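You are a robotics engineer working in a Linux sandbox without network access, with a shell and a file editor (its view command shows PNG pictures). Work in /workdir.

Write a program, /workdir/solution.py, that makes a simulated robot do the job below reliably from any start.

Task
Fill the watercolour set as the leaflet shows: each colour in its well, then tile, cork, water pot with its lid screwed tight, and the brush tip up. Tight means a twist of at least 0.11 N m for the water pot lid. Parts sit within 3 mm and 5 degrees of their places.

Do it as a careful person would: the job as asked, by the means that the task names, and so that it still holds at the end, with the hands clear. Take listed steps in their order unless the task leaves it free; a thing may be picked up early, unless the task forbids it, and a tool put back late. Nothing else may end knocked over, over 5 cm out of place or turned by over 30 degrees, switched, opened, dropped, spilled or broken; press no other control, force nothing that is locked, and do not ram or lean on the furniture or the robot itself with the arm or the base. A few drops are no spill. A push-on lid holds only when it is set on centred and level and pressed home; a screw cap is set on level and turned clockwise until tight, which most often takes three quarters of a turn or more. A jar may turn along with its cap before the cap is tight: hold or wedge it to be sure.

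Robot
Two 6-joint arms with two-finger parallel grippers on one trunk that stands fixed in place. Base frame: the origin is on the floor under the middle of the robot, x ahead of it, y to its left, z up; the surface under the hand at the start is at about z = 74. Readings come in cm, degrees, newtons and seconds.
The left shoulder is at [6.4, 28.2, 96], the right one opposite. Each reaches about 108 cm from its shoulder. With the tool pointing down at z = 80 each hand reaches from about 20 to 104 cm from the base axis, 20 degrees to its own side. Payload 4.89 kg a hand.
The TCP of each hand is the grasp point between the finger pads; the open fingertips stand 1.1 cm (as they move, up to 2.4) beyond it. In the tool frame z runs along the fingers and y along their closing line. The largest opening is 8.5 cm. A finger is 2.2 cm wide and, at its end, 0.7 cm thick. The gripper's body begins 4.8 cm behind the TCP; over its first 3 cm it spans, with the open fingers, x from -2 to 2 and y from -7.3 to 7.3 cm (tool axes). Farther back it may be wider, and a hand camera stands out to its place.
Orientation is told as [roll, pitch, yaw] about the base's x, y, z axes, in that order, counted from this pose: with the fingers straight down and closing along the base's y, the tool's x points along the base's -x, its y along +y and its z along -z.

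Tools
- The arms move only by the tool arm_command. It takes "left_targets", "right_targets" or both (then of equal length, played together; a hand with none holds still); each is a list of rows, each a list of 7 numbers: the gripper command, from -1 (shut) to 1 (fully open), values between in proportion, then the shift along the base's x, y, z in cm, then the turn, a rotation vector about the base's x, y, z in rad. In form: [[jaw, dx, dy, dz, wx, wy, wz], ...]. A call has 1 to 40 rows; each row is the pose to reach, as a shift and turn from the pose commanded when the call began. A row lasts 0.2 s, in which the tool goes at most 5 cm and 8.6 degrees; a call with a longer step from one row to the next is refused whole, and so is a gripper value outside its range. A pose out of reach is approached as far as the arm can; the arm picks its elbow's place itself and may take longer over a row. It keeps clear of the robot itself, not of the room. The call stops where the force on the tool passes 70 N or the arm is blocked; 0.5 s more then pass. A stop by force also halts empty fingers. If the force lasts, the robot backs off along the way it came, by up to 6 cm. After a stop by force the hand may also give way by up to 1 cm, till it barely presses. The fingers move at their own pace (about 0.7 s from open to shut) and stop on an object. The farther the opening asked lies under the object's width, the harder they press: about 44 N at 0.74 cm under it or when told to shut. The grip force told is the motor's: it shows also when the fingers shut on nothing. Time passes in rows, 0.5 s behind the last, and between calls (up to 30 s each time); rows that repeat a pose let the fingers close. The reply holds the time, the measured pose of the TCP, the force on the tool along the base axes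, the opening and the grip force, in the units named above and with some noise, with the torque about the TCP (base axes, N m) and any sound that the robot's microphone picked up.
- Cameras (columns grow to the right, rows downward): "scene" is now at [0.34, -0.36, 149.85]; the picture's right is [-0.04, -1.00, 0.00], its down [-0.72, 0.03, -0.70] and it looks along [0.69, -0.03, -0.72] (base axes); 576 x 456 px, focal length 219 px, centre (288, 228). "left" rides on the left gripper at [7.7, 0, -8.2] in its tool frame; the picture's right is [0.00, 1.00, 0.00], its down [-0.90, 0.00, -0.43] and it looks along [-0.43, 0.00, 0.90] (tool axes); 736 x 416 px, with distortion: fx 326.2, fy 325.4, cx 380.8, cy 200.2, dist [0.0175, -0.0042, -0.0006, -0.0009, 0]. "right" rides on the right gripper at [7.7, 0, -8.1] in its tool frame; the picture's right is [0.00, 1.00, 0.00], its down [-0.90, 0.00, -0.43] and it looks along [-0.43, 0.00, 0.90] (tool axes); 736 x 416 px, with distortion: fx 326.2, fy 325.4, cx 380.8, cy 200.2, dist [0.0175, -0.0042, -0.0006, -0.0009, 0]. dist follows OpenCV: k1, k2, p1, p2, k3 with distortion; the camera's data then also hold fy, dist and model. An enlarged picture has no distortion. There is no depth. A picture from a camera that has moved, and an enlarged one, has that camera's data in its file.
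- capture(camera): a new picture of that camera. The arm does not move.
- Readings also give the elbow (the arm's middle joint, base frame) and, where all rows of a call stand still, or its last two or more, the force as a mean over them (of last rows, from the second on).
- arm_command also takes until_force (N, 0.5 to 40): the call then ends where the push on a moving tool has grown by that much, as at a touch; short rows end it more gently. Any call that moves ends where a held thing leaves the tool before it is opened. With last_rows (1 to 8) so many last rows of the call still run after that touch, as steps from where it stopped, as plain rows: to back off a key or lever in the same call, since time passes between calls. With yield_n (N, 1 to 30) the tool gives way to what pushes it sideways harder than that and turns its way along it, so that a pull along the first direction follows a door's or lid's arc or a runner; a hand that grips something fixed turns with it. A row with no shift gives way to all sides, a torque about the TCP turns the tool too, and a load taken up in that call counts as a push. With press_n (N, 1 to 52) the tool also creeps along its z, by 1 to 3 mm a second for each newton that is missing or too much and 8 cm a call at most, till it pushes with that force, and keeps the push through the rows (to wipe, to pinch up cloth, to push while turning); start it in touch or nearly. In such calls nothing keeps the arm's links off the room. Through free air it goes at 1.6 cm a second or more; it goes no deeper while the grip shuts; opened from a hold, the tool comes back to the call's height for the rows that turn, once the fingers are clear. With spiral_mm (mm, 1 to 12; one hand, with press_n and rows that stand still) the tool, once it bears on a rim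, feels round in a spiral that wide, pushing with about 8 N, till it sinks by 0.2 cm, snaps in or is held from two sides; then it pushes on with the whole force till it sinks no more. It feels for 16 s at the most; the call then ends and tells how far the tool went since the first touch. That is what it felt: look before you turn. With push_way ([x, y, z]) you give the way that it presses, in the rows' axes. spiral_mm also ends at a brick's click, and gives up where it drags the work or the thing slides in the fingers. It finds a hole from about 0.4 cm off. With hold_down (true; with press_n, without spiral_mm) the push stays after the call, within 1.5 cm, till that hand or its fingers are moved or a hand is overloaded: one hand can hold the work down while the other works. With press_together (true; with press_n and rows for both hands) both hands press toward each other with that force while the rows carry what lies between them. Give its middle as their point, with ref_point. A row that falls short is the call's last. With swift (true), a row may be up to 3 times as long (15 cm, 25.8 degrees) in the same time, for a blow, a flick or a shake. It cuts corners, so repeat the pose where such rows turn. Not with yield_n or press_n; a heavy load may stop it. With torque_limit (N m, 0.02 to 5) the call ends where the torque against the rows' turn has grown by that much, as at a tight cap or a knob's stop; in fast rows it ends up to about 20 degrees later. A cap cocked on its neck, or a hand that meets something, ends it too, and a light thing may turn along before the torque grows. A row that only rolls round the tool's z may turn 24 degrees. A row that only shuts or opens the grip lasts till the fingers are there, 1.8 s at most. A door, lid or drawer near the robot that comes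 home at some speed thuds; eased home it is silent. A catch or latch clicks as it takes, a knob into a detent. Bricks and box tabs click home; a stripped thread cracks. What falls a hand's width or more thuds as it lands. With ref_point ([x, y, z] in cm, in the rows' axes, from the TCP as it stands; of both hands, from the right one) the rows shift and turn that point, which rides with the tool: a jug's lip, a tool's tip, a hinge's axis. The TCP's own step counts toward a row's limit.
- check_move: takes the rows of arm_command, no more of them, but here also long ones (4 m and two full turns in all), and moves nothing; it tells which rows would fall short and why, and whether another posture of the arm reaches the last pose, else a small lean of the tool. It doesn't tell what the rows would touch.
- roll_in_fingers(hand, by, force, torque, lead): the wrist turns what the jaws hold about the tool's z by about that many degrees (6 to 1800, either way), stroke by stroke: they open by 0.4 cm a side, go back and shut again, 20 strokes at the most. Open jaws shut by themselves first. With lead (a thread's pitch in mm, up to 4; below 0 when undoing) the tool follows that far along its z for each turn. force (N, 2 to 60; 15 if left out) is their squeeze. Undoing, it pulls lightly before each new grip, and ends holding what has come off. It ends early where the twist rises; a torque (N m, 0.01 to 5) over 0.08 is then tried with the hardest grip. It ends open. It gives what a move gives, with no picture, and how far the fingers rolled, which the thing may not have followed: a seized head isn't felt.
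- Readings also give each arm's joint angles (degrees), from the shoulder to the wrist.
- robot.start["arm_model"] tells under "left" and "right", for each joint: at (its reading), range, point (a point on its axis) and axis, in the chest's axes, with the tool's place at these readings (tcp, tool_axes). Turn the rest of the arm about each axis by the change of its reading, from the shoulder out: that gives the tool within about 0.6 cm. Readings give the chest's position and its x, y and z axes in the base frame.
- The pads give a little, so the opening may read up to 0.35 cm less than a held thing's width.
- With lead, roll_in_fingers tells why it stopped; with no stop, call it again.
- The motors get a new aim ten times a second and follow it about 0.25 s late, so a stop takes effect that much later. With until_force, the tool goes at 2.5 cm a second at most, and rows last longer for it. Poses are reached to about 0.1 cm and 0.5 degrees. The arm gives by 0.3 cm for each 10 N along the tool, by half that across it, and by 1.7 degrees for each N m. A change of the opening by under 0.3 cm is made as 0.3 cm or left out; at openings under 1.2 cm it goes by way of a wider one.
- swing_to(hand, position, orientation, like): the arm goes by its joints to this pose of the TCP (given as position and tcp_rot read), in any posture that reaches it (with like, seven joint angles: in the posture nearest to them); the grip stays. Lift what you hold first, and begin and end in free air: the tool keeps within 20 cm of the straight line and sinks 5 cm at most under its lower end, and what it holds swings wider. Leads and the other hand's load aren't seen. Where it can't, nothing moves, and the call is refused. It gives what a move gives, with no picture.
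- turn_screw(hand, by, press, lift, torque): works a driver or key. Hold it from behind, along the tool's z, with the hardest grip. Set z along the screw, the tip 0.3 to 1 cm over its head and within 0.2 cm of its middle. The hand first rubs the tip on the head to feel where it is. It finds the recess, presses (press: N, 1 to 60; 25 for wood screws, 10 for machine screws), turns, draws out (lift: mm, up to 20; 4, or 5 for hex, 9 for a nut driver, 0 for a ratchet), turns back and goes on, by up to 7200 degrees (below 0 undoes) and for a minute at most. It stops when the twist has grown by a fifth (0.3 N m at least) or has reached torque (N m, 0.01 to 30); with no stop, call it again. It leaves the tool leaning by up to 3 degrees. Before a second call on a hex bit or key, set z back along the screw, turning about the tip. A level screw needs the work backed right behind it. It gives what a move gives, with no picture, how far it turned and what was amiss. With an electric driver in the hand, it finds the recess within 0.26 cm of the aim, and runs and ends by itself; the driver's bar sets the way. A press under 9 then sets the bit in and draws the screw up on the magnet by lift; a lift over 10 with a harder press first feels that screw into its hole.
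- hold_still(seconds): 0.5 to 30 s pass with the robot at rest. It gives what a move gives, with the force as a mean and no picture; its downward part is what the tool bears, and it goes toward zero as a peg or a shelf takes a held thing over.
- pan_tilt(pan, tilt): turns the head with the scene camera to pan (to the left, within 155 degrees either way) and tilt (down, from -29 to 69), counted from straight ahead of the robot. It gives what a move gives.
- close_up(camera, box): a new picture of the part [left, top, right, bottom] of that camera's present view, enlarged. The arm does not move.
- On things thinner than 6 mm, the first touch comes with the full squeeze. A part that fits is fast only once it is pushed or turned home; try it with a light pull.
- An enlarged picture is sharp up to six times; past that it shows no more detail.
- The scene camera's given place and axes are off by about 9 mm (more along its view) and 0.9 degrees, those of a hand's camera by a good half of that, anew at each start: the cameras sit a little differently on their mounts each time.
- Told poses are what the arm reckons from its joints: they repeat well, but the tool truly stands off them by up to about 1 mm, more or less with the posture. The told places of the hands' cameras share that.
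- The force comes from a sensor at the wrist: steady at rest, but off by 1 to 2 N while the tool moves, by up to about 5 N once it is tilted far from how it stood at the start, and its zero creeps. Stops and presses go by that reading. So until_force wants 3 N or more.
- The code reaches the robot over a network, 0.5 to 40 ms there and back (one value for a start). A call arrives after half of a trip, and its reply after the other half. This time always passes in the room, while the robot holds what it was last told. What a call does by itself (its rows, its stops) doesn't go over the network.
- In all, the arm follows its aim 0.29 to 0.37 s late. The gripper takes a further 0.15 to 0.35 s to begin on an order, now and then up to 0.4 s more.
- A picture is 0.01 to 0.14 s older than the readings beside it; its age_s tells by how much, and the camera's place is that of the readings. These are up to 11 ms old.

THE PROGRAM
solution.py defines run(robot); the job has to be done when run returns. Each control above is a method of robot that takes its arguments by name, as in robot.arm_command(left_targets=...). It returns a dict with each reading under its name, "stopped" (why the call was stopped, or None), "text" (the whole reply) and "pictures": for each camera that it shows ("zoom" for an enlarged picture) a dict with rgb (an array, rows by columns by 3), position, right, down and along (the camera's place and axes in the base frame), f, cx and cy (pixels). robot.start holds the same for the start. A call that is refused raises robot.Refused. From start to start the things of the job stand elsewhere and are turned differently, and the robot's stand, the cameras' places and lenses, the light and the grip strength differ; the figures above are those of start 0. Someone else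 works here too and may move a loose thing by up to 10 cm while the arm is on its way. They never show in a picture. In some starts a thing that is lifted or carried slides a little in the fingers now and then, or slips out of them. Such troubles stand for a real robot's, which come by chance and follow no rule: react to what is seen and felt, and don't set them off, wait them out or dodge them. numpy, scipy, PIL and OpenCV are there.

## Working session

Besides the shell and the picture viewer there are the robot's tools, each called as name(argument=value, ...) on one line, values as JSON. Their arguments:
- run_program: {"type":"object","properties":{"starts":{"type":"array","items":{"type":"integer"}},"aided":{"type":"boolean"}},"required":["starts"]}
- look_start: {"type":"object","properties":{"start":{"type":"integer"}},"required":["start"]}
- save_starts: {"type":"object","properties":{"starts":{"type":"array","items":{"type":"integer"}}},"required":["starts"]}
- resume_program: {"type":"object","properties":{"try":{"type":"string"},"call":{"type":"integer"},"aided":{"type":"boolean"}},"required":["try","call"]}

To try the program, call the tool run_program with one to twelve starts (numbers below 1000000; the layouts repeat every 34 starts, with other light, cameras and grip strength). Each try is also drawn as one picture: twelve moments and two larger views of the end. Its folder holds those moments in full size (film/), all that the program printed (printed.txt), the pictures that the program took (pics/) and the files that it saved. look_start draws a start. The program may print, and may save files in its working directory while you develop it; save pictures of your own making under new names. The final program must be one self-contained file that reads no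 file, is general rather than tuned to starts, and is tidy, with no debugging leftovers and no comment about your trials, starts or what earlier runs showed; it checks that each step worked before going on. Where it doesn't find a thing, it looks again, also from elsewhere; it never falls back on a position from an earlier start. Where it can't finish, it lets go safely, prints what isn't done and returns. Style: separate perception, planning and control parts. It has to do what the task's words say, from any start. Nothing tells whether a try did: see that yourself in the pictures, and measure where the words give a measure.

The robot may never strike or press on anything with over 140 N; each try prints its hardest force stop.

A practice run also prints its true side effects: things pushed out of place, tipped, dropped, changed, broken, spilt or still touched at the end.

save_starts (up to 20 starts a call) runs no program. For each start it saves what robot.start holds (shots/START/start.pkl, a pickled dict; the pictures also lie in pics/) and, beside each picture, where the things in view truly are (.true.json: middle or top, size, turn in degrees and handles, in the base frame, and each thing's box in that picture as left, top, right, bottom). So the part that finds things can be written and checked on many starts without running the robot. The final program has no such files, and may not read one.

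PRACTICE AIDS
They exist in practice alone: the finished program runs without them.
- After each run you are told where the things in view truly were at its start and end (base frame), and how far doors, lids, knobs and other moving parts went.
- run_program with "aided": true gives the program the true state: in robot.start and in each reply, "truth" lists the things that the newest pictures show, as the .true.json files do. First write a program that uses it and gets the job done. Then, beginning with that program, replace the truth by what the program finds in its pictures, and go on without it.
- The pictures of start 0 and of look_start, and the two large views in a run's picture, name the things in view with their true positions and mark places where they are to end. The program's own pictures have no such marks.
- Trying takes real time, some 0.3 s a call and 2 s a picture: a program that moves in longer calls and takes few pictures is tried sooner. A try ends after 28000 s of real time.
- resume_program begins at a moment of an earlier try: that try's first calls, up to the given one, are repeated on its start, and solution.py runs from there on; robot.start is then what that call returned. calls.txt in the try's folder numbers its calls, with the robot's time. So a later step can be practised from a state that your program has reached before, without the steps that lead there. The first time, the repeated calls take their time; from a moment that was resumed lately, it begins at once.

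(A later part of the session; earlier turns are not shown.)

View /workdir/pics/m.png

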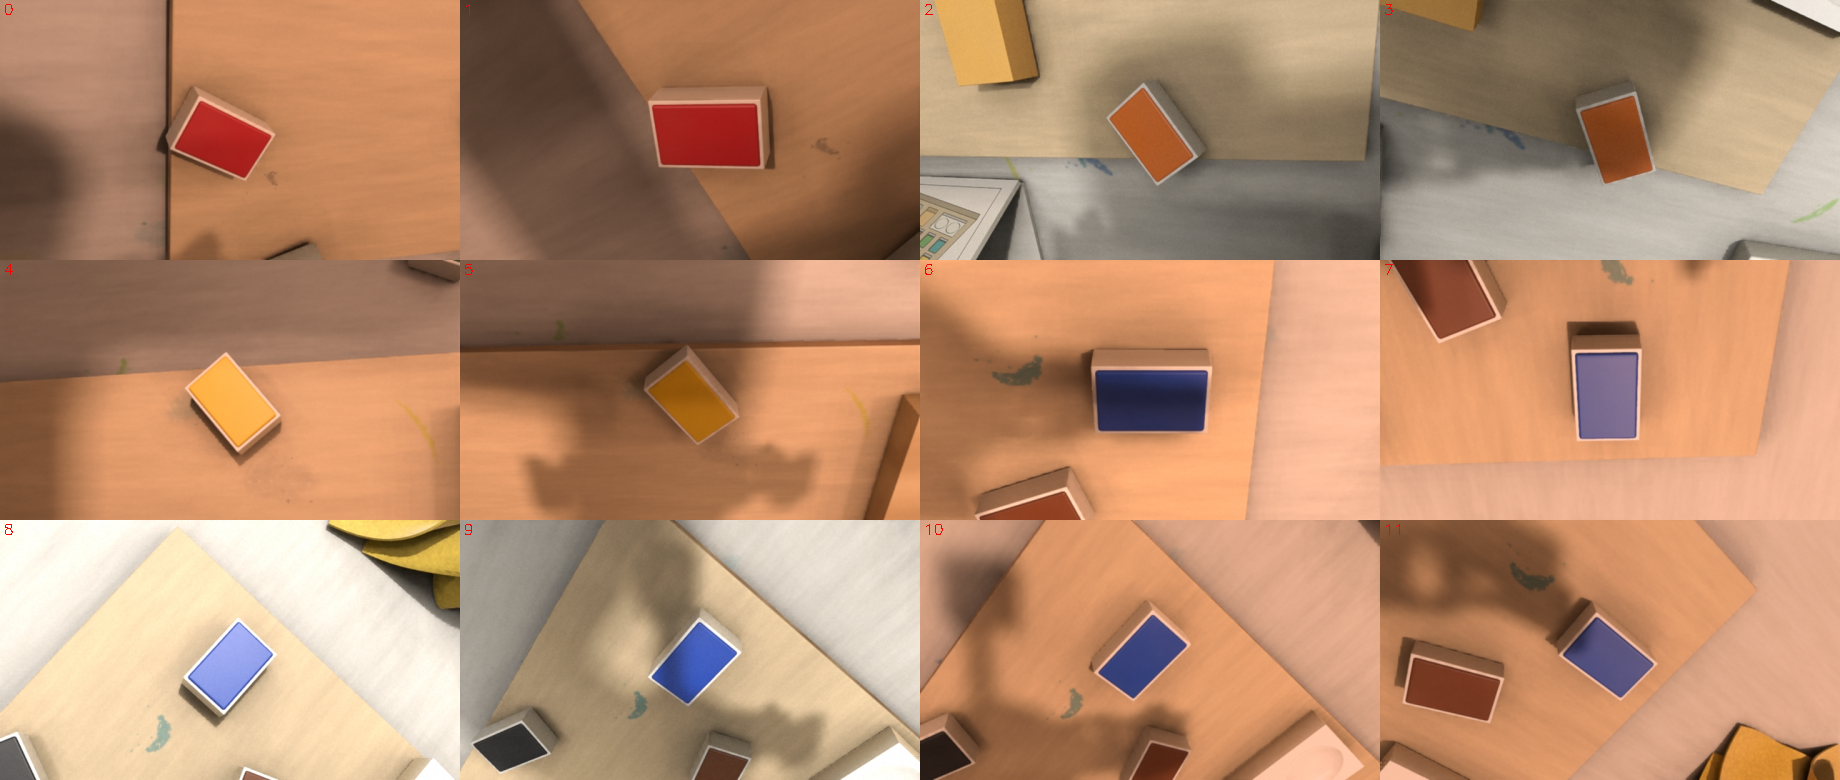

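```bash
cd /workdir && ls && wc -l src/*
```

```text
__pycache__
dev
pics
runs
shots
solution.py
src
src_bak_010
src_bak_011
src_bak_017
src_bak_021
src_bak_023
src_bak_029
src_bak_033
src_bak_042
start0
    41 src/a_head.py
   116 src/b_geometry.py
   250 src/c_shapes.py
   226 src/d1_fit.py
   340 src/d2_detect.py
   204 src/d3_world.py
    89 src/e_kin.py
   459 src/f_plan.py
   155 src/g_rig.py
   612 src/h_job.py
  2492 total
```

```bash
cd /workdir && cat src/d1_fit.py
```

```text
# --------------------------------------------------------------------------------------
# Perception: pictures, and fitting a shape's pose to the edges in them
# --------------------------------------------------------------------------------------

class View:
    """A picture with its camera. `mount` corrects the camera's told pose; `screens` hide what is behind them."""

    def __init__(self, picture, camera, mount, screens=()):
        self.camera, self.screens = camera, list(screens)
        self.focal, self.centre = picture["f"], np.array([picture["cx"], picture["cy"]], float)
        image = np.ascontiguousarray(picture["rgb"])
        if "dist" in picture:
            told, square = (np.array([[self.focal, 0, self.centre[0]], [0, fy, self.centre[1]], [0, 0, 1]])
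                            for fy in (picture["fy"], self.focal))
            image = cv2.undistort(image, told, np.array(picture["dist"], float), None, square)
        self.centre -= 0.5
        self.image = image.astype(np.float32) / 255
        self.size = np.array(image.shape[1::-1])
        self.told = told_pose(picture)
        self.pose = self.told @ mount
        self.blurs = {}

    @property
    def eye(self):
        return self.pose[:3, 3]

    def local(self, points):
        return (np.asarray(points, float) - self.eye) @ self.pose[:3, :3]

    def project(self, points):
        local = self.local(points)
        return self.focal * local[..., :2] / np.maximum(local[..., 2:], 1e-3) + self.centre

    def rays(self, pixels):
        flat = (np.asarray(pixels, float) - self.centre) / self.focal
        return unit(np.concatenate([flat, np.ones_like(flat[..., :1])], axis=-1) @ self.pose[:3, :3].T)

    def at_height(self, pixels, height):
        rays = self.rays(pixels)
        return self.eye + rays * (height - self.eye[2]) / np.minimum(rays[..., 2:], -1e-3)

    def scale(self, point):
        """Pixels per cm at a point."""
        return self.focal / max(self.local(point)[2], 1e-3)

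    def inside(self, points, margin=3):
        pixels = self.project(points)
        return np.all((pixels >= margin) & (pixels <= self.size - 1 - margin), axis=-1)

    def blurred(self, sigma):
        if sigma not in self.blurs:
            self.blurs[sigma] = cv2.GaussianBlur(self.image, (0, 0), sigma)
        return self.blurs[sigma]

    def sample(self, pixels, sigma=0.6):
        flat = np.asarray(pixels, np.float32).reshape(len(pixels), -1, 2)
        values = cv2.remap(self.blurred(sigma), flat, None, cv2.INTER_LINEAR, borderMode=cv2.BORDER_REPLICATE)
        return values.reshape(np.shape(pixels)[:-1] + (3,))

    def edges_of(self, shape, pose, screens=()):
        """The edges of a shape at a pose that this picture can show."""
        edges = shape.edges(carry(inverse(pose), self.eye)).moved(pose)
        return edges.only(self.inside(edges.points)).past(self.eye, self.screens + list(screens))


def told_pose(picture):
    axes = np.column_stack([picture["right"], picture["down"], picture["along"]])
    return pose_of(picture["position"], Rotation.from_matrix(axes).as_matrix())


def paste(part, whole):
    """Copies a picture into a wider one that is taken from the same place."""
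    scale, size = whole["f"] / part["f"], whole["rgb"].shape[1::-1]
    shift = [whole[key] - 0.5 - scale * (part[key] - 0.5) for key in ("cx", "cy")]
    matrix = np.column_stack([scale * np.eye(2), shift])
    warped = cv2.warpAffine(part["rgb"], matrix, size, flags=cv2.INTER_CUBIC, borderMode=cv2.BORDER_REPLICATE)
    covered = cv2.warpAffine(np.ones(part["rgb"].shape[:2], np.uint8), matrix, size, flags=cv2.INTER_NEAREST) > 0
    whole["rgb"][covered] = warped[covered]


class Matches:
    """For each edge point, the likeliest edge of the picture within `reach` pixels across it."""

    def __init__(self, view, edges, reach):
        self.view, self.points = view, edges.points
        pixels = view.project(edges.points)
        along = view.project(edges.points + 0.1 * edges.tangents) - pixels
        self.normals = unit(along[:, ::-1] * (1, -1))
        polarity = np.sign(((view.project(edges.points + 0.1 * edges.bright) - pixels) * self.normals).sum(axis=1))
        stride = 1 if reach < 8 else 2 if reach < 20 else 4
        count = int(np.ceil(reach / stride)) + 2
        offsets = np.arange(-count, count + 1) * stride
        taps = np.linspace(-1, 1, 5)[:, None] * along[:, None, None]
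        grid = pixels[:, None, None] + offsets[:, None, None] * self.normals[:, None, None] + taps
        profile = view.sample(grid, 0.6 * stride).mean(axis=2)
        slope = profile[:, 2:] - profile[:, :-2]
        strength = np.linalg.norm(slope, axis=2)
        strength *= slope.sum(axis=2) * polarity[:, None] > -0.4 * strength
        before, peak, after = strength[:, :-2], strength[:, 1:-1], strength[:, 2:]
        contrast = peak / (0.15 + profile[:, 2:-2].mean(axis=2))
        summit = 0.5 * (after - before) / np.maximum(2 * peak - before - after, 1e-9)
        offsets = offsets[2:-2] + stride * np.clip(summit, -1, 1)
        merit = contrast / (contrast + 0.12) * np.exp(-(offsets / reach) ** 2) * (peak >= before) * (peak > after)
        best = np.arange(len(pixels)), merit.argmax(axis=1)
        self.offsets = offsets[best]
        self.weights = np.clip((contrast[best] - 0.02) / 0.08, 0, 1) * (merit[best] > 0)
        self.targets = (pixels * self.normals).sum(axis=1) + self.offsets

    def linearised(self, points, origin):
        """Pixel errors of the (moved) points, and how they change with a step of the pose."""
        view = self.view
        local = view.local(points)
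        errors = self.targets - (view.project(points) * self.normals).sum(axis=1)
        slant = -(self.normals * local[:, :2]).sum(axis=1) / local[:, 2]
        gradient = (np.column_stack([self.normals, slant]) * view.focal / local[:, 2:]) @ view.pose[:3, :3].T
        return errors, np.hstack([gradient, np.cross(points - origin, gradient)])


class Fit:
    """A fitted pose, the share of the shape's edges that the pictures bear out, and how sure the pose is."""

    def __init__(self, pose, supports=(), information=None):
        self.pose, self.supports, self.information = pose, list(supports), information
        self.support = float(np.mean(supports)) if self.supports else 0.0


def leeway(shift, tilt, spin=None, rise=None):
    """Information matrix of a prior belief in a pose, from its spreads (cm, degrees)."""
    spreads = np.r_[shift, shift, rise or shift, np.radians([tilt, tilt, spin or tilt])]
    return np.diag(spreads ** -2.0)


def fit_pose(shape, guess, views, reach=0.5, prior=leeway(2.0, 30.0), screens=()):
    """Refines a pose that is within about `reach` cm, so that the shape's edges lie on those in the views."""
    pose, information = guess, prior
    for stage in (1.0, 0.7, 0.45, 0.25, 0.12, 0.0):
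        matches = []
        for view in views:
            edges = view.edges_of(shape, pose, screens)
            if len(edges.points) >= 8:
                pixels = max(2.0, stage * reach * view.scale(edges.points.mean(axis=0)))
                matches.append((Matches(view, edges, pixels), pixels))
        if not matches:
            return Fit(guess)
        back = inverse(pose)
        for tolerance in (0.7, 0.4, 0.3):
            information, pull = prior.copy(), prior @ step_between(pose, guess)
            for match, pixels in matches:
                errors, jacobian = match.linearised(carry(pose @ back, match.points), pose[:3, 3])
                weights = match.weights / (1 + (errors / (tolerance * pixels)) ** 2) ** 2 / (0.5 * pixels) ** 2
                information += jacobian.T @ (jacobian * weights[:, None])
                pull += jacobian.T @ (weights * errors)
            pose = nudged(pose, np.linalg.solve(information, pull))
    found = [edge_support(view, shape, pose, screens) for view in views]
    return Fit(pose, [share for share, count in found if count >= 8], information)


def fit_in_hand(shape, tool, in_hand, pads, sway, view, screens):
    """The pose of a held part. It is taken to sit as before, unless it has plainly slid or pitched between the pads.

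    Along the closing line its place is known to about `sway` cm. The thin brush may also come to lean toward one pad.
    """
    pivot = tool @ pose_of(pads)
    leans, play = ((0, 2.5, -2.5), 1.0) if shape is BRUSH else ((0,), 0.5)

    def fitted(x, z, pitch, lean, reach, spreads):
        rotation = turn(Y, pitch) @ turn(np.cross(Y, in_hand[:3, 2]), lean)
        guess = pivot @ pose_of((x, 0, z), rotation) @ inverse(pivot) @ tool @ in_hand
        change = np.kron(np.eye(2), tool[:3, :3].T)
        change[:3, 3:] = tool[:3, :3].T @ np.cross(np.eye(3), (pivot - guess)[:3, 3]).T
        change /= np.r_[spreads[0], sway, spreads[1], np.radians([spreads[3], spreads[2], spreads[3]])][:, None]
        return fit_pose(shape, guess, [view], reach, change.T @ change, screens)

    steady = fitted(0, 0, 0, 0, 0.13, (0.1, 0.03, 0.4, 0.5))
    if steady.support > 0.85:
        return steady
    slides = [(0, 0)] + [turn(Z, angle + 120 * length)[:2, 0] * length
                         for length in (0.25, 0.5) for angle in range(0, 360, 60)]
    others = [(0.0, fitted(x, z, 0, lean, 0.2, (0.25, 0.25, 4.0, play))) for x, z in slides for lean in leans]
    if max(steady.support, *(fit.support for _, fit in others)) < 0.62:
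        others += [(0.1, fitted(x, z, pitch, 0, 0.35, (0.4, 0.4, 8.0, play)))
                   for x, z, pitch in itertools.product((0, -0.7, 0.7), (0, 0.7), (0, -12, 12, -25, 25))]
    outline = view.edges_of(shape, steady.pose, screens).points

    def merit(option):
        penalty, fit = option
        motion = nearest_likeness(shape, fit.pose, steady.pose) @ inverse(steady.pose)
        pixels = np.abs(view.project(carry(motion, outline)) - view.project(outline)).max(initial=0)
        return fit.support - penalty - (0.12 if pixels > 4 else 0.25)

    best = max(others, key=merit)
    return best[1] if merit(best) > steady.support else steady


def follow_slab(slab, pose, view, screens):
    """The pose of a slab that stands where it stood, or has been pushed by some millimetres."""
    prior = leeway(0.3, 0.15, spin=1.0, rise=0.05)
    best = fit_pose(slab, pose, [view], 0.3, prior, screens)
    if best.support < 0.75:
        pushes = [turn(Z, angle + 75 * length) @ X * length for length in (0.35, 0.75) for angle in range(0, 360, 60)]
        pushed = max((fit_pose(slab, shifted(pose, push), [view], 0.3, prior, screens) for push in pushes),
                     key=lambda fit: fit.support)
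        if pushed.support > best.support + 0.05:
            best = fit_pose(slab, pushed.pose, [view], 0.2, prior, screens)
    return best


def fit_on_pot(view, pot):
    """The fit of the lid on the axis of a pot that stands near a pose, and its height over the pot's shoulder."""
    lid = LID.body.moved(shifted(pot, (POT.size[2] + 0.2) * Z)).grown(0.25 * Z)
    pot = fit_pose(POT, pot, [view], 0.15, leeway(0.1, 0.1, spin=1.0, rise=0.005), [lid]).pose
    seat = shifted(levelled(pot), POT.size[2] * Z)
    fits = [fit_pose(LID, shifted(seat, rise * Z), [view], 0.3, leeway(0.005, 0.1, rise=1.0)) for rise in (0, 0.4, 0.8)]
    best = max(fits, key=lambda fit: fit.support)
    return best, (best.pose - seat)[2, 3]


def edge_support(view, shape, pose, screens=()):
    """The share of a shape's edge points that lie on an edge of the picture, and their number."""
    edges = view.edges_of(shape, pose, screens)
    if len(edges.points) == 0:
        return 0.0, 0
    tolerance = max(1.0, 0.04 * view.scale(edges.points.mean(axis=0)))
    match = Matches(view, edges, 1.5 * tolerance)
    return float(np.mean(match.weights * (np.abs(match.offsets) < tolerance))), len(edges.points)
```

```bash
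cd /workdir && cat src/d2_detect.py
```

```text
# --------------------------------------------------------------------------------------
# Perception: finding things with no guess, naming the paints, calibrating the cameras
# --------------------------------------------------------------------------------------

def plan_view(view, centre, half, resolution):
    """The picture laid onto the level plane through `centre`; rows run along x and columns along y."""
    xs, ys = (centre[axis] + np.arange(-half[axis], half[axis], 1 / resolution) for axis in (0, 1))
    points = np.stack([*np.meshgrid(xs, ys, indexing="ij"), np.full((len(xs), len(ys)), centre[2])], axis=-1)
    return view.sample(view.project(points)), view.inside(points), points


def find_slab(view, slab, centre, half, headings):
    """The best level pose of a slab whose middle is within `half` of `centre`, by a sweep over places and headings."""
    radius = np.ceil(np.hypot(*slab.size[:2]) / 2) + 4
    image, seen, points = plan_view(view, centre, np.add(half, radius), 5)
    rows, columns = (cv2.Sobel(image, -1, *order) / 8 for order in ((0, 1), (1, 0)))
    energy = (rows ** 2 + columns ** 2).sum(axis=2) + (0.03 * (0.15 + image.mean(axis=2))) ** 2
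    field = np.dstack([(rows ** 2 - columns ** 2).sum(axis=2), 2 * (rows * columns).sum(axis=2)])
    field = field * (seen / energy)[..., None]
    field = np.ascontiguousarray(cv2.GaussianBlur(field.astype(np.float32), (0, 0), 1.5)[::2, ::2])
    side, peaks = int(5 * radius), []
    for angle in headings:
        pose = pose_of(centre, turn(Z, angle))
        edges = slab.edges(carry(inverse(pose), view.eye)).moved(pose)
        flat = view.eye + (edges.points - view.eye) * ((centre[2] - view.eye[2]) / (edges.points[:, 2:] - view.eye[2]))
        cells = np.clip(np.round((flat - centre + radius)[:, :2] * 2.5).astype(int), 0, side - 1)
        east, north = edges.tangents[:, 0], edges.tangents[:, 1]
        template = np.zeros((side, side, 2), np.float32)
        np.add.at(template, tuple(cells.T), np.column_stack([north ** 2 - east ** 2, -2 * east * north]))
        _, score, _, (column, row) = cv2.minMaxLoc(cv2.matchTemplate(field, template, cv2.TM_CCORR))
        peaks.append((score, pose_of(points[2 * row, 2 * column] + (radius, radius, 0), pose[:3, :3])))
    peaks.sort(key=lambda peak: -peak[0])
    prior = leeway(1.5, 1.0, spin=4.0, rise=1.0)
    return max((fit_pose(slab, pose, [view], 0.7, prior) for _, pose in peaks[:5]), key=lambda fit: fit.support)


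def parallelogram(outline):
    """Centre and side vectors of the parallelogram around an outline, and the share of it that the outline fills."""
    moments = cv2.moments(outline)
    spread = np.array([[moments["mu20"], moments["mu11"]], [moments["mu11"], moments["mu02"]]]) / moments["m00"]
    stretch = np.linalg.cholesky(spread + 0.05 * np.eye(2))
    corners = cv2.boxPoints(cv2.minAreaRect((outline[:, 0] @ np.linalg.inv(stretch).T).astype(np.float32))) @ stretch.T
    sides = np.array([corners[1] - corners[0], corners[3] - corners[0]])
    return corners.mean(axis=0), sides, moments["m00"] / abs(np.linalg.det(sides))


def even_patches(view, ground):
    """Patches of even colour and of a part's size: (middle pixel, sides in pixels, fill, point near the ground)."""
    middle = view.at_height(view.size / 2, TABLE_HEIGHT)
    shrink = min(1.0, 18 / view.scale(middle))
    image = cv2.resize(view.image, None, fx=shrink, fy=shrink, interpolation=cv2.INTER_AREA)
    image = cv2.GaussianBlur(image, (0, 0), 0.7)
    slope = np.sqrt(sum((cv2.Sobel(image, -1, *order) ** 2).sum(axis=2) for order in ((0, 1), (1, 0)))) / 8
    slope /= 0.15 + image.mean(axis=2)
    patches = []
    for level in (0.08, 0.05, 0.03, 0.018, 0.011):
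        even = cv2.morphologyEx((slope < level).astype(np.uint8), cv2.MORPH_OPEN, np.ones((3, 3), np.uint8))
        outlines, nesting = cv2.findContours(even, cv2.RETR_CCOMP, cv2.CHAIN_APPROX_SIMPLE)
        for outline, links in zip(outlines, nesting[0] if outlines else ()):
            area = cv2.contourArea(outline)
            if links[3] >= 0 or not 50 < area < 40000 or area < 0.75 * cv2.contourArea(cv2.convexHull(outline)):
                continue
            centre, sides, fill = parallelogram(cv2.convexHull(outline))
            widths = abs(np.linalg.det(sides)) / np.linalg.norm(sides[::-1], axis=1)
            centre, sides = (centre + 0.5) / shrink - 0.5, sides * (1 + 3.2 / widths)[:, None] / shrink
            point = view.at_height(centre, TABLE_HEIGHT + 2.0)
            near = 1.5 / shrink
            known = any(np.abs(centre - other[0]).max() < near and
                        abs(abs(np.linalg.det(sides) / np.linalg.det(other[1])) - 1) < 0.15 for other in patches)
            floor = None if known else ground(point)
            if floor is not None:
                patches.append((centre, sides, fill, view.at_height(centre, floor + 1.4)))
    return patches


def standing_on_ground(view, shape, pose, ground):
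    """The pose slid along the line of sight till the shape rests on the ground."""
    for _ in range(2):
        middle = middle_of(shape, pose)
        floor = ground(middle)
        if floor is None:
            return None
        pose = shifted(pose, view.at_height(view.project(middle), floor + sag_of(shape, pose[:3, :3])) - middle)
    return pose


def poses_for_patch(view, shape, patch, ground):
    """Resting poses of a shape in which one of its faces would show as the patch."""
    centre, sides, fill, point = patch
    ray = view.rays(centre)
    rim = view.rays(centre + np.vstack([sides, -sides]) / 2)
    rim *= np.linalg.norm(point - view.eye) / (rim @ ray)[:, None]
    spans = rim[:2] - rim[2:]
    for face, order, sign in itertools.product(shape.faces, ((0, 1), (1, 0)), (1, -1)):
        if (fill > 0.9 or order[0]) if face.oval else fill < 0.8:
            continue
        flat = (spans[list(order)] / face.size[:, None]).T
        _, scales, ways = np.linalg.svd(flat)
        if not 0.82 < scales[0] < 1.16 or scales[1] < 0.25 * scales[0]:
            continue
        axes = flat / scales[0] + sign * np.sqrt(1 - (scales[1] / scales[0]) ** 2) * np.outer(ray, ways[1])
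        axes[:, 1] *= -np.sign(np.cross(*axes.T) @ ray)
        frame = pose_of(point, np.column_stack([axes, np.cross(*axes.T)]))
        upright = abs(face.frame[2, 2]) > 0.5
        spins = (0, 22, 45, 68) if face.oval and shape is POT else (0,) if upright else (0, 180)
        for spin in spins:
            pose = frame @ pose_of(rotation=turn(Z, spin)) @ inverse(face.frame)
            if pose[2, 2] > 0.79 or np.abs(pose[2, :2]).max() > 0.96 or (shape is PAN and pose[2, 2] < -0.9):
                pose = standing_on_ground(view, shape, pose, ground)
                if pose is not None:
                    yield pose


def poses_for_brush(view, ground):
    """Lying poses of the brush along long teal patches."""
    red, green, blue = view.blurred(1.0).transpose(2, 0, 1)
    teal = (np.minimum(green, blue) > 1.35 * red + 0.02) & (green > 0.7 * blue)
    teal = cv2.morphologyEx(teal.astype(np.uint8), cv2.MORPH_CLOSE, np.ones((5, 5), np.uint8))
    for outline in cv2.findContours(teal, cv2.RETR_EXTERNAL, cv2.CHAIN_APPROX_NONE)[0]:
        floor = ground(view.at_height(outline[:, 0].mean(axis=0), TABLE_HEIGHT + 2.0))
        if len(outline) < 30 or floor is None:
            continue
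        points = view.at_height(outline[:, 0], floor + 1.0)
        centre = points.mean(axis=0)
        way = np.linalg.svd(points - centre, full_matrices=False)[2][0]
        along = (points - centre) @ way
        if 5.5 < np.ptp(along) < 10.5:
            for sign in (1, -1):
                butt = centre + way * (along.max() + along.min()) / 2 - sign * way * BRUSH.profile[3, 0] / 2
                yield pose_of(butt, align(Z, sign * way))


def face_colour(view, face, pose):
    """The colour of a face, or None if the picture doesn't show it."""
    spots = carry(pose, face.spots())
    spots = Edges(spots, spots, spots).only(view.inside(spots)).past(view.eye, view.screens).points
    if len(spots) < 10 or unit(view.eye - spots[0]) @ (pose @ face.frame)[:3, 2] < 0.2:
        return None
    return np.median(view.sample(view.project(spots), 1.0), axis=0)


def brightness_around(view, shape, pose):
    """How bright the ground is around a part."""
    ring = Edges.circle(middle_of(shape, pose), 0.8 * shape.size.max(), 1.0).points
    return np.median(view.sample(view.project(ring), 1.0).mean(axis=1))


def overturned(pose):
    """The pose of a pan that fills the same space the other way up."""
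    return pose @ pose_of(Z * PAN.size[2], turn(X, 180))


def painted_bottom(view, shape, pose):
    """Whether what is taken for the upturned bottom of a pan is plainly darker than its rim, as only paint is."""
    shares = paint_of(view, overturned(pose)) if shape is PAN and pose[2, 2] < -0.7 else None
    return shares is not None and shares.mean() < 0.8


def colours_agree(view, shape, pose):
    """Whether the picture shows the shape's own colours at that pose."""
    if shape is BRUSH:
        return True
    for like in likenesses(shape, pose)[:4]:
        for face in shape.faces:
            colour = face_colour(view, face, like)
            if colour is None or (shape is PAN and face is shape.faces[0]):
                continue
            red, green, blue = colour + 0.02
            side = (like @ face.frame)[2, 2] < 0.7
            if shape is LID:
                agrees = blue > 1.25 * red and blue > 1.15 * green
            elif shape is CORK:
                agrees = red > (1.6 if side else 1.9) * blue and red > 1.1 * green
            elif shape is POT:
                agrees = red < (1.3 if side else 1.12) * green and 0.6 * green < blue < 1.3 * green
            else:
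                agrees = max(red, green, blue) < (1.9 if side else 1.35) * min(red, green, blue)
                agrees &= side or colour.mean() > 0.6 * brightness_around(view, shape, pose)
            if not agrees:
                return False
    return True


class Sighting:
    """A shape seen at a pose, and how well the picture bears that out."""

    def __init__(self, shape, fit):
        self.shape, self.pose, self.support = shape, fit.pose, fit.support
        self.middle = middle_of(shape, fit.pose)
        self.score = fit.support + 0.15 * (fit.pose[2, 2] > 0.75 or shape is BRUSH)


def overlap(first, second):
    """Whether two things (with shape and pose) would stand in one another."""
    return any(one.shape.body.moved(one.pose).distance(middle_of(other.shape, other.pose)) < 0.5
               for one, other in ((first, second), (second, first)))


def shows_seated(view, pixel, box):
    """Whether a pixel looks at a box that stands in a well."""
    return box.hides(view.eye, view.at_height([pixel], box.pose[2, 3] - box.half[2] + WELL_DEPTH))[0]


def detect(view, shapes, ground, screens=(), seated=()):
    """The parts that a picture shows, apart from those whose boxes are given as seated.

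    `ground` gives the height under a point, or None outside the workplace.
    """
    patches = [patch for patch in even_patches(view, ground)
               if not any(shows_seated(view, patch[0], box) for box in seated)]
    sightings = []
    for shape in shapes:
        guesses = poses_for_brush(view, ground) if shape is BRUSH else (
            pose for patch in patches for pose in poses_for_patch(view, shape, patch, ground))
        for guess in guesses:
            if not colours_agree(view, shape, guess) or rough_support(view, shape, guess) < 0.55:
                continue
            fit = fit_pose(shape, guess, [view], 0.35, leeway(0.7, 6.0, spin=10.0, rise=0.3), screens)
            if painted_bottom(view, shape, fit.pose):
                fit.pose = overturned(fit.pose)
            whole = view.inside(shape.body.moved(fit.pose).corners(), margin=-10).all()
            resting = fit.pose[2, 2] > 0.82 or np.abs(fit.pose[2, :3]).max() > 0.93 or shape is BRUSH
            if fit.support > 0.55 and whole and resting and colours_agree(view, shape, fit.pose):
                sightings.append(Sighting(shape, fit))
    kept = []
    for sighting in sorted(sightings, key=lambda sighting: -sighting.score):
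        if not any(overlap(sighting, other) for other in kept):
            kept.append(sighting)
    return kept


def measure_part(shape, pose, views, ground, screens):
    """The fit that best explains several close views of a part that lies near a pose."""
    guesses = [pose]
    for view in views:
        guesses += [sighting.pose for sighting in detect(view, [shape], ground, screens)
                    if np.linalg.norm(sighting.middle - middle_of(shape, pose)) < 2.5]
    if shape is PAN and pose[2, 2] < 0.7:
        guesses += [overturned(guess) for guess in guesses]
    sightings = [Sighting(shape, fit_pose(shape, guess, views, 0.5, screens=screens)) for guess in guesses]
    enough = all if shape is PAN else any
    sightings = [one for one in sightings if enough(colours_agree(view, shape, one.pose) for view in views)
                 and not all(painted_bottom(view, shape, one.pose) for view in views)]
    if not sightings:
        return Fit(pose)
    pose = fit_pose(shape, max(sightings, key=lambda one: one.score).pose, views, 0.15, screens=screens).pose
    # The arm's postures disagree by about a millimetre, so each view is judged after a small refit of its own.
    refits = [fit_pose(shape, pose, [view], 0.15, leeway(0.05, 0.3), screens) for view in views]
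    return Fit(pose, [share for refit in refits for share in refit.supports])


def rough_support(view, shape, pose):
    """The share of a shape's edge points that have an edge of the picture somewhere near."""
    edges = view.edges_of(shape, pose)
    if len(edges.points) < 20:
        return 0.0
    return Matches(view, edges, max(2.0, 0.3 * view.scale(edges.points[0]))).weights.mean()


def paint_of(view, pose):
    """A pan's paint colour as a share of the white of the rim right beside it, or None if it doesn't show."""
    rim = PAN.rim.moved(pose)
    rim = rim.only(view.inside(rim.points)).past(view.eye, view.screens + [PAN.cake.moved(pose)])
    if len(rim.points) < 10 or unit(view.eye - pose[:3, 3]) @ pose[:3, 2] < 0.25:
        return None
    across = view.sample(view.project(rim.points[:, None] + np.linspace(-0.07, 0.07, 5)[:, None] * rim.bright[:, None]))
    whites = across[np.arange(len(across)), across.sum(axis=2).argmax(axis=1)]
    paints = view.sample(view.project(rim.points - 0.33 * rim.bright + 2 * PAN.cake.half[2] * pose[:3, 2]), 1.0)
    shares = paints / np.maximum(whites, 0.05)
    darker = np.argsort(shares.sum(axis=1))[len(shares) // 6:len(shares) // 2 + 1]
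    return np.median(shares[darker], axis=0)


def paint_misfits(colour, gain_spread):
    """For each paint, how badly it explains a colour, allowing for the light's strength and for glare."""
    gains = np.exp(np.linspace(-3, 3, 25) * gain_spread)[:, None, None, None]
    glares = np.linspace(0, 0.55, 12)[:, None, None]
    shown = gains * (np.array(list(PAINTS.values())) ** 2.2 + glares ** 2.2) ** (1 / 2.2)
    misfit = (((shown - colour) / 0.05) ** 2).sum(axis=-1)
    misfit += (np.log(gains[..., 0]) / gain_spread) ** 2 + (glares[..., 0] / 0.2) ** 2
    return misfit.min(axis=(0, 1))


def find_clutter(view, board):
    """Boxes around big coloured things that lie on the table beside the board, such as a cloth."""
    centre = board[:3, 3] * (1, 1, 0) + Z * (TABLE_HEIGHT + 1.0)
    image, seen, points = plan_view(view, centre, (18, 64), 2)
    table = carry(board, [(x, y, -BOARD_SIZE[2]) for x in range(-30, -17, 2) for y in range(-30, 31, 2)])
    image = image / np.median(view.sample(view.project(table), 2.4), axis=0)
    beside = np.abs(carry(inverse(board), points)[..., 1]) > BOARD_SIZE[1] / 2 + 1
    coloured = (image.max(axis=2) > 1.7 * image.min(axis=2) + 0.05) & seen & beside
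    coloured = cv2.morphologyEx(coloured.astype(np.uint8), cv2.MORPH_OPEN, np.ones((9, 9), np.uint8))
    boxes = []
    for outline in cv2.findContours(coloured, cv2.RETR_EXTERNAL, cv2.CHAIN_APPROX_SIMPLE)[0]:
        if cv2.contourArea(outline) > 250:
            border = points[outline[:, 0, 1], outline[:, 0, 0]]
            boxes.append(Box.between(border.min(axis=0) + (2, 2, -1), border.max(axis=0) + (-2, -2, 5)))
    return boxes


def holder_as_told(view, centre, half, headings):
    """A fit of the holder by a camera that isn't calibrated yet, to which it may seem higher or lower than it is."""
    for share in (0, 0.04, -0.04, 0.08, -0.08):
        rough = find_slab(view, HOLDER, centre + share * (view.eye - centre) * Z, half, headings)
        fit = fit_pose(HOLDER, rough.pose, [view], 0.15, leeway(2.0, 3.0))
        if fit.support > 0.6:
            break
    return fit


def measure_board(view, rough, level):
    """The pose of the board, whose top is at a known level: the best of several fits near a rough pose."""
    found = find_slab(view, BOARD, np.r_[rough[:2, 3], level], (4, 4), heading(rough) + np.arange(-3, 4)).pose
    found = pose_of(view.at_height(view.project(found[:3, 3]), level), turn(Z, heading(found)))
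    prior = leeway(1.0, 0.1, spin=2.0, rise=0.05)
    fits = [fit_pose(BOARD, found @ pose_of(x * X, turn(Z, angle)), [view], 0.5, prior)
            for x, angle in itertools.product((0, -0.6, 0.6), (0, -1, 1))]
    return levelled(max(fits, key=lambda fit: fit.support).pose, level)


def calibrate(views, fits, guess):
    """The holder's pose and each camera's mount, from fits of the holder made with the cameras' told poses."""
    cameras = sorted({view.camera for view in views})
    weights = [np.linalg.cholesky(np.linalg.inv(np.linalg.inv(fit.information) + np.linalg.inv(leeway(0.04, 0.06)))).T
               for fit in fits]
    spreads = [np.repeat([0.9, 0.016] if camera == "scene" else [0.5, 0.009], 3) for camera in cameras]

    def unpack(values):
        mounts = {camera: nudged(np.eye(4), step) for camera, step in zip(cameras, values[4:].reshape(-1, 6))}
        return nudged(guess, np.r_[values[:3], 0, 0, values[3]]), mounts

    def errors(values):
        holder, mounts = unpack(values)
        seen = [weight @ step_between(fit.pose, view.told @ inverse(mounts[view.camera]) @ inverse(view.told) @ holder)
                for view, fit, weight in zip(views, fits, weights)]
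        height = holder[2, 3] - HOLDER_TOP
        return np.r_[np.concatenate(seen), values[4:] / np.concatenate(spreads), height / 0.04]

    return unpack(least_squares(errors, np.zeros(4 + 6 * len(cameras)), loss="soft_l1", f_scale=2.0, x_scale="jac").x)
```

```bash
cd /workdir && cat src/g_rig.py && cat src/a_head.py
```

```text
# --------------------------------------------------------------------------------------
# Control: the robot's arms and cameras
# --------------------------------------------------------------------------------------

SIDES = ("right", "left")


class Setback(Exception):
    """A step didn't work as planned; the robot has to look again."""


class Rig:
    """The robot: its latest readings, its calibrated cameras and its moves."""

    def __init__(self, robot):
        self.robot, self.readings = robot, robot.start
        pictures = robot.start["pictures"]
        self.lenses = dict(pictures)
        self.linkages = {side: Linkage(robot.start, side) for side in SIDES}
        self.cameras = {side: inverse(self.tool(side)) @ told_pose(pictures[side]) for side in SIDES}
        self.mounts = {camera: np.eye(4) for camera in pictures}
        self.openings = {side: MAX_OPENING for side in SIDES}
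        self.held_width = dict.fromkeys(SIDES)
        self.held_offsets = {side: [] for side in SIDES}
        self.aims = {side: self.tool(side) for side in SIDES}

    def tool(self, side):
        rotation = Rotation.from_euler("xyz", self.readings[side + "_tcp_rot"], degrees=True).as_matrix()
        return pose_of(self.readings[side + "_position"], rotation @ TOOL_DOWN)

    def opening(self, side):
        return self.readings[side + "_grip_width"]

    def grip_centre(self, side):
        """Where along the closing line a hand's camera sees the middle of held parts, and how sure that is (cm)."""
        seen = self.held_offsets[side]
        return np.median(seen or [0.0]), max(0.06 / (1 + len(seen)), 0.01)

    def call(self, control, **arguments):
        """Runs a control that gives readings, and tells why it stopped early, if it did."""
        try:
            self.readings = getattr(self.robot, control)(**arguments)
        except self.robot.Refused as refusal:
            raise Setback(f"the robot refused {control}: {refusal}") from refusal
        return self.readings["stopped"]

    def twist(self, side):
        """The torque with which the work resists a clockwise turn."""
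        return self.readings[side + "_moment"][2]

    def follow(self, side, poses, **options):
        """Moves the tool through poses, a row for each; tells why it stopped early, if it did.

        Rows count from the pose last commanded, which isn't told: `aims` follows it, drawn toward the readings.
        """
        jaw = 2 * self.openings[side] / MAX_OPENING - 1
        while poses:
            origin, count = self.aims[side], 1
            while count < min(len(poses), 40) and gap_between(origin, poses[count])[1] < 160:
                count += 1
            rows = [[jaw] + step_between(origin, pose).tolist() for pose in poses[:count]]
            stopped = self.call("arm_command", **{side + "_targets": rows}, **options)
            self.aims[side], poses = poses[count - 1], poses[count:]
            if stopped or "press_n" in options:
                self.aims[side] = self.tool(side)
                return stopped
        error = step_between(self.aims[side], self.tool(side))
        self.aims[side] = nudged(self.aims[side], error * (0.3 if np.linalg.norm(error[:3]) < 0.12 else 1.0))
        return None

    def move(self, side, corners, opening=None, stride=4.5, settle=2, **options):
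        """Moves the tool through corner poses, in rows no longer than a stride."""
        if opening is not None:
            self.openings[side] = float(np.clip(opening, 0, MAX_OPENING))
        poses, last = [], self.aims[side]
        for corner in corners:
            if max(gap_between(last, corner)) > 1e-3:
                poses += poses[-1:] + self.linkages[side].steps(last, corner, stride)
                last = corner
        return self.follow(side, poses + [last] * settle, **options)

    def lift(self, side, height):
        return self.move(side, [shifted(self.aims[side], height * Z)], stride=0.75)

    def draw_back(self, side, length):
        return self.move(side, [self.aims[side] @ pose_of(-Z * length)], stride=1.2)

    def set_jaws(self, side, opening):
        self.move(side, [], opening, settle=3)

    def screens(self):
        """Boxes around the fingers of both hands."""
        boxes = []
        for side in SIDES:
            width = self.held_width[side]
            screens = finger_screens(self.opening(side), 0.15) if width is None else finger_screens(width, -0.06)
            boxes += [box.moved(self.tool(side)) for box in screens]
        return boxes

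    def view(self, picture, camera):
        return View(picture, camera, self.mounts[camera], self.screens())

    def tool_in(self, view):
        """The tool's pose at the moment of a hand camera's picture."""
        return view.told @ inverse(self.cameras[view.camera])

    def look(self, camera):
        picture = self.robot.capture(camera=camera)["pictures"][camera]
        self.lenses[camera] = picture
        return self.view(picture, camera)

    def frame_of(self, camera, points):
        """The box, in a camera's plain picture, around some points."""
        lens = self.lenses[camera]
        pose = told_pose(lens) if camera == "scene" else self.tool(camera) @ self.cameras[camera]
        local = carry(inverse(pose @ self.mounts[camera]), points)
        pixels = lens["f"] * local[:, :2] / np.maximum(local[:, 2:], 1.0) + (lens["cx"], lens["cy"])
        return pixels.min(axis=0), pixels.max(axis=0)

    def enlarged(self, camera, centre, zoom):
        size = np.array(self.lenses[camera]["rgb"].shape[1::-1])
        half = np.floor(size / zoom / 2)
        centre = np.round(np.clip(centre, half, size - half))
        box = [int(value) for value in np.r_[centre - half, centre + half]]
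        return self.robot.close_up(camera=camera, box=box)["pictures"]["zoom"]

    def look_at(self, camera, box, most=4.0):
        """An enlarged picture that shows a whole box."""
        low, high = self.frame_of(camera, box.corners())
        zoom = np.clip((self.lenses[camera]["rgb"].shape[1::-1] / (high - low)).min(), 1.1, most)
        return self.view(self.enlarged(camera, (low + high) / 2, zoom), camera)

    def panorama(self, corners, focal):
        """One sharp picture of an area, pieced together from enlarged pictures of the head camera."""
        self.look("scene")
        lens = self.lenses["scene"]
        size = np.array(lens["rgb"].shape[1::-1])
        zoom = min(6.0, focal / lens["f"])
        low, high = (np.clip(corner, 0, size) for corner in self.frame_of("scene", corners))
        piece = size / zoom
        counts = np.maximum(np.ceil((high - low) / (piece - 4)), 1).astype(int)
        centres = map(np.linspace, low + piece / 2 - 1, high - piece / 2 + 1, counts)
        width, height = ((high - low) * zoom).astype(int).tolist()
        whole = dict(lens, f=lens["f"] * zoom, cx=(lens["cx"] - low[0]) * zoom, cy=(lens["cy"] - low[1]) * zoom,
                     rgb=np.zeros((height, width, 3), np.uint8))
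        for centre in itertools.product(*centres):
            paste(self.enlarged("scene", np.array(centre), zoom), whole)
        return self.view(whole, "scene")

    def face(self, point):
        """Turns the head toward a point."""
        way = point - told_pose(self.lenses["scene"])[:3, 3]
        pan, tilt = np.degrees([np.arctan2(way[1], way[0]), np.arctan2(-way[2], np.hypot(*way[:2]))])
        self.call("pan_tilt", pan=float(pan), tilt=float(tilt))
"""Fills the watercolour set as its leaflet shows.

Perception fits edge models of the parts to pictures: the head camera finds them, the hand cameras
measure them. Planning picks an arm and a grip for each part, with a stop on the table where a part has to be
turned over or handed to the other arm. Control carries the part to its well, lines it up by sight, lowers it
by touch and checks that it sits.
"""

import functools
import itertools

import cv2
import numpy as np
from scipy.optimize import least_squares, linear_sum_assignment
from scipy.spatial.transform import Rotation

# --------------------------------------------------------------------------------------
# The job. The holder's frame has x toward its back row and y to the left; lengths are in cm.
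# --------------------------------------------------------------------------------------

PAN_ROWS = {6.4: ("yellow", "orange", "red", "pink", "purple", "blue"),
            0.8: ("teal", "green", "brown", "beige", "grey", "black")}
PLACES = {colour: (x, 11.0 - 4.4 * column) for x, row in PAN_ROWS.items() for column, colour in enumerate(row)}
PLACES.update(tile=(-5.6, 8.2), cork=(-5.6, -0.2), pot=(-5.6, -6.6), brush=(-5.6, -12.2))
STEPS = ("red", "orange", "yellow", "blue", "purple", "pink", "brown", "green", "teal", "black", "grey", "beige",
         "tile", "cork", "pot", "lid", "brush")

# Each paint as it shows beside the white of its pan.
PAINTS = {"yellow": (0.96, 0.80, 0.17), "orange": (0.92, 0.50, 0.20), "red": (0.71, 0.18, 0.20),
          "pink": (0.93, 0.51, 0.71), "purple": (0.40, 0.26, 0.61), "blue": (0.20, 0.33, 0.74),
          "teal": (0.17, 0.58, 0.62), "green": (0.28, 0.58, 0.22), "brown": (0.47, 0.29, 0.21),
          "beige": (0.86, 0.74, 0.56), "grey": (0.53, 0.54, 0.60), "black": (0.19, 0.19, 0.20)}

TABLE_HEIGHT = 74.0
BOARD_SIZE = (31.0, 80.0, 0.9)
HOLDER_SIZE = (19.0, 29.0, 2.2)
HOLDER_TOP = TABLE_HEIGHT + BOARD_SIZE[2] + HOLDER_SIZE[2]
WELL_DEPTH = 0.7
HOLE_DEPTH = 1.7
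LID_TWIST = 0.11
ATTEMPTS = 16
```

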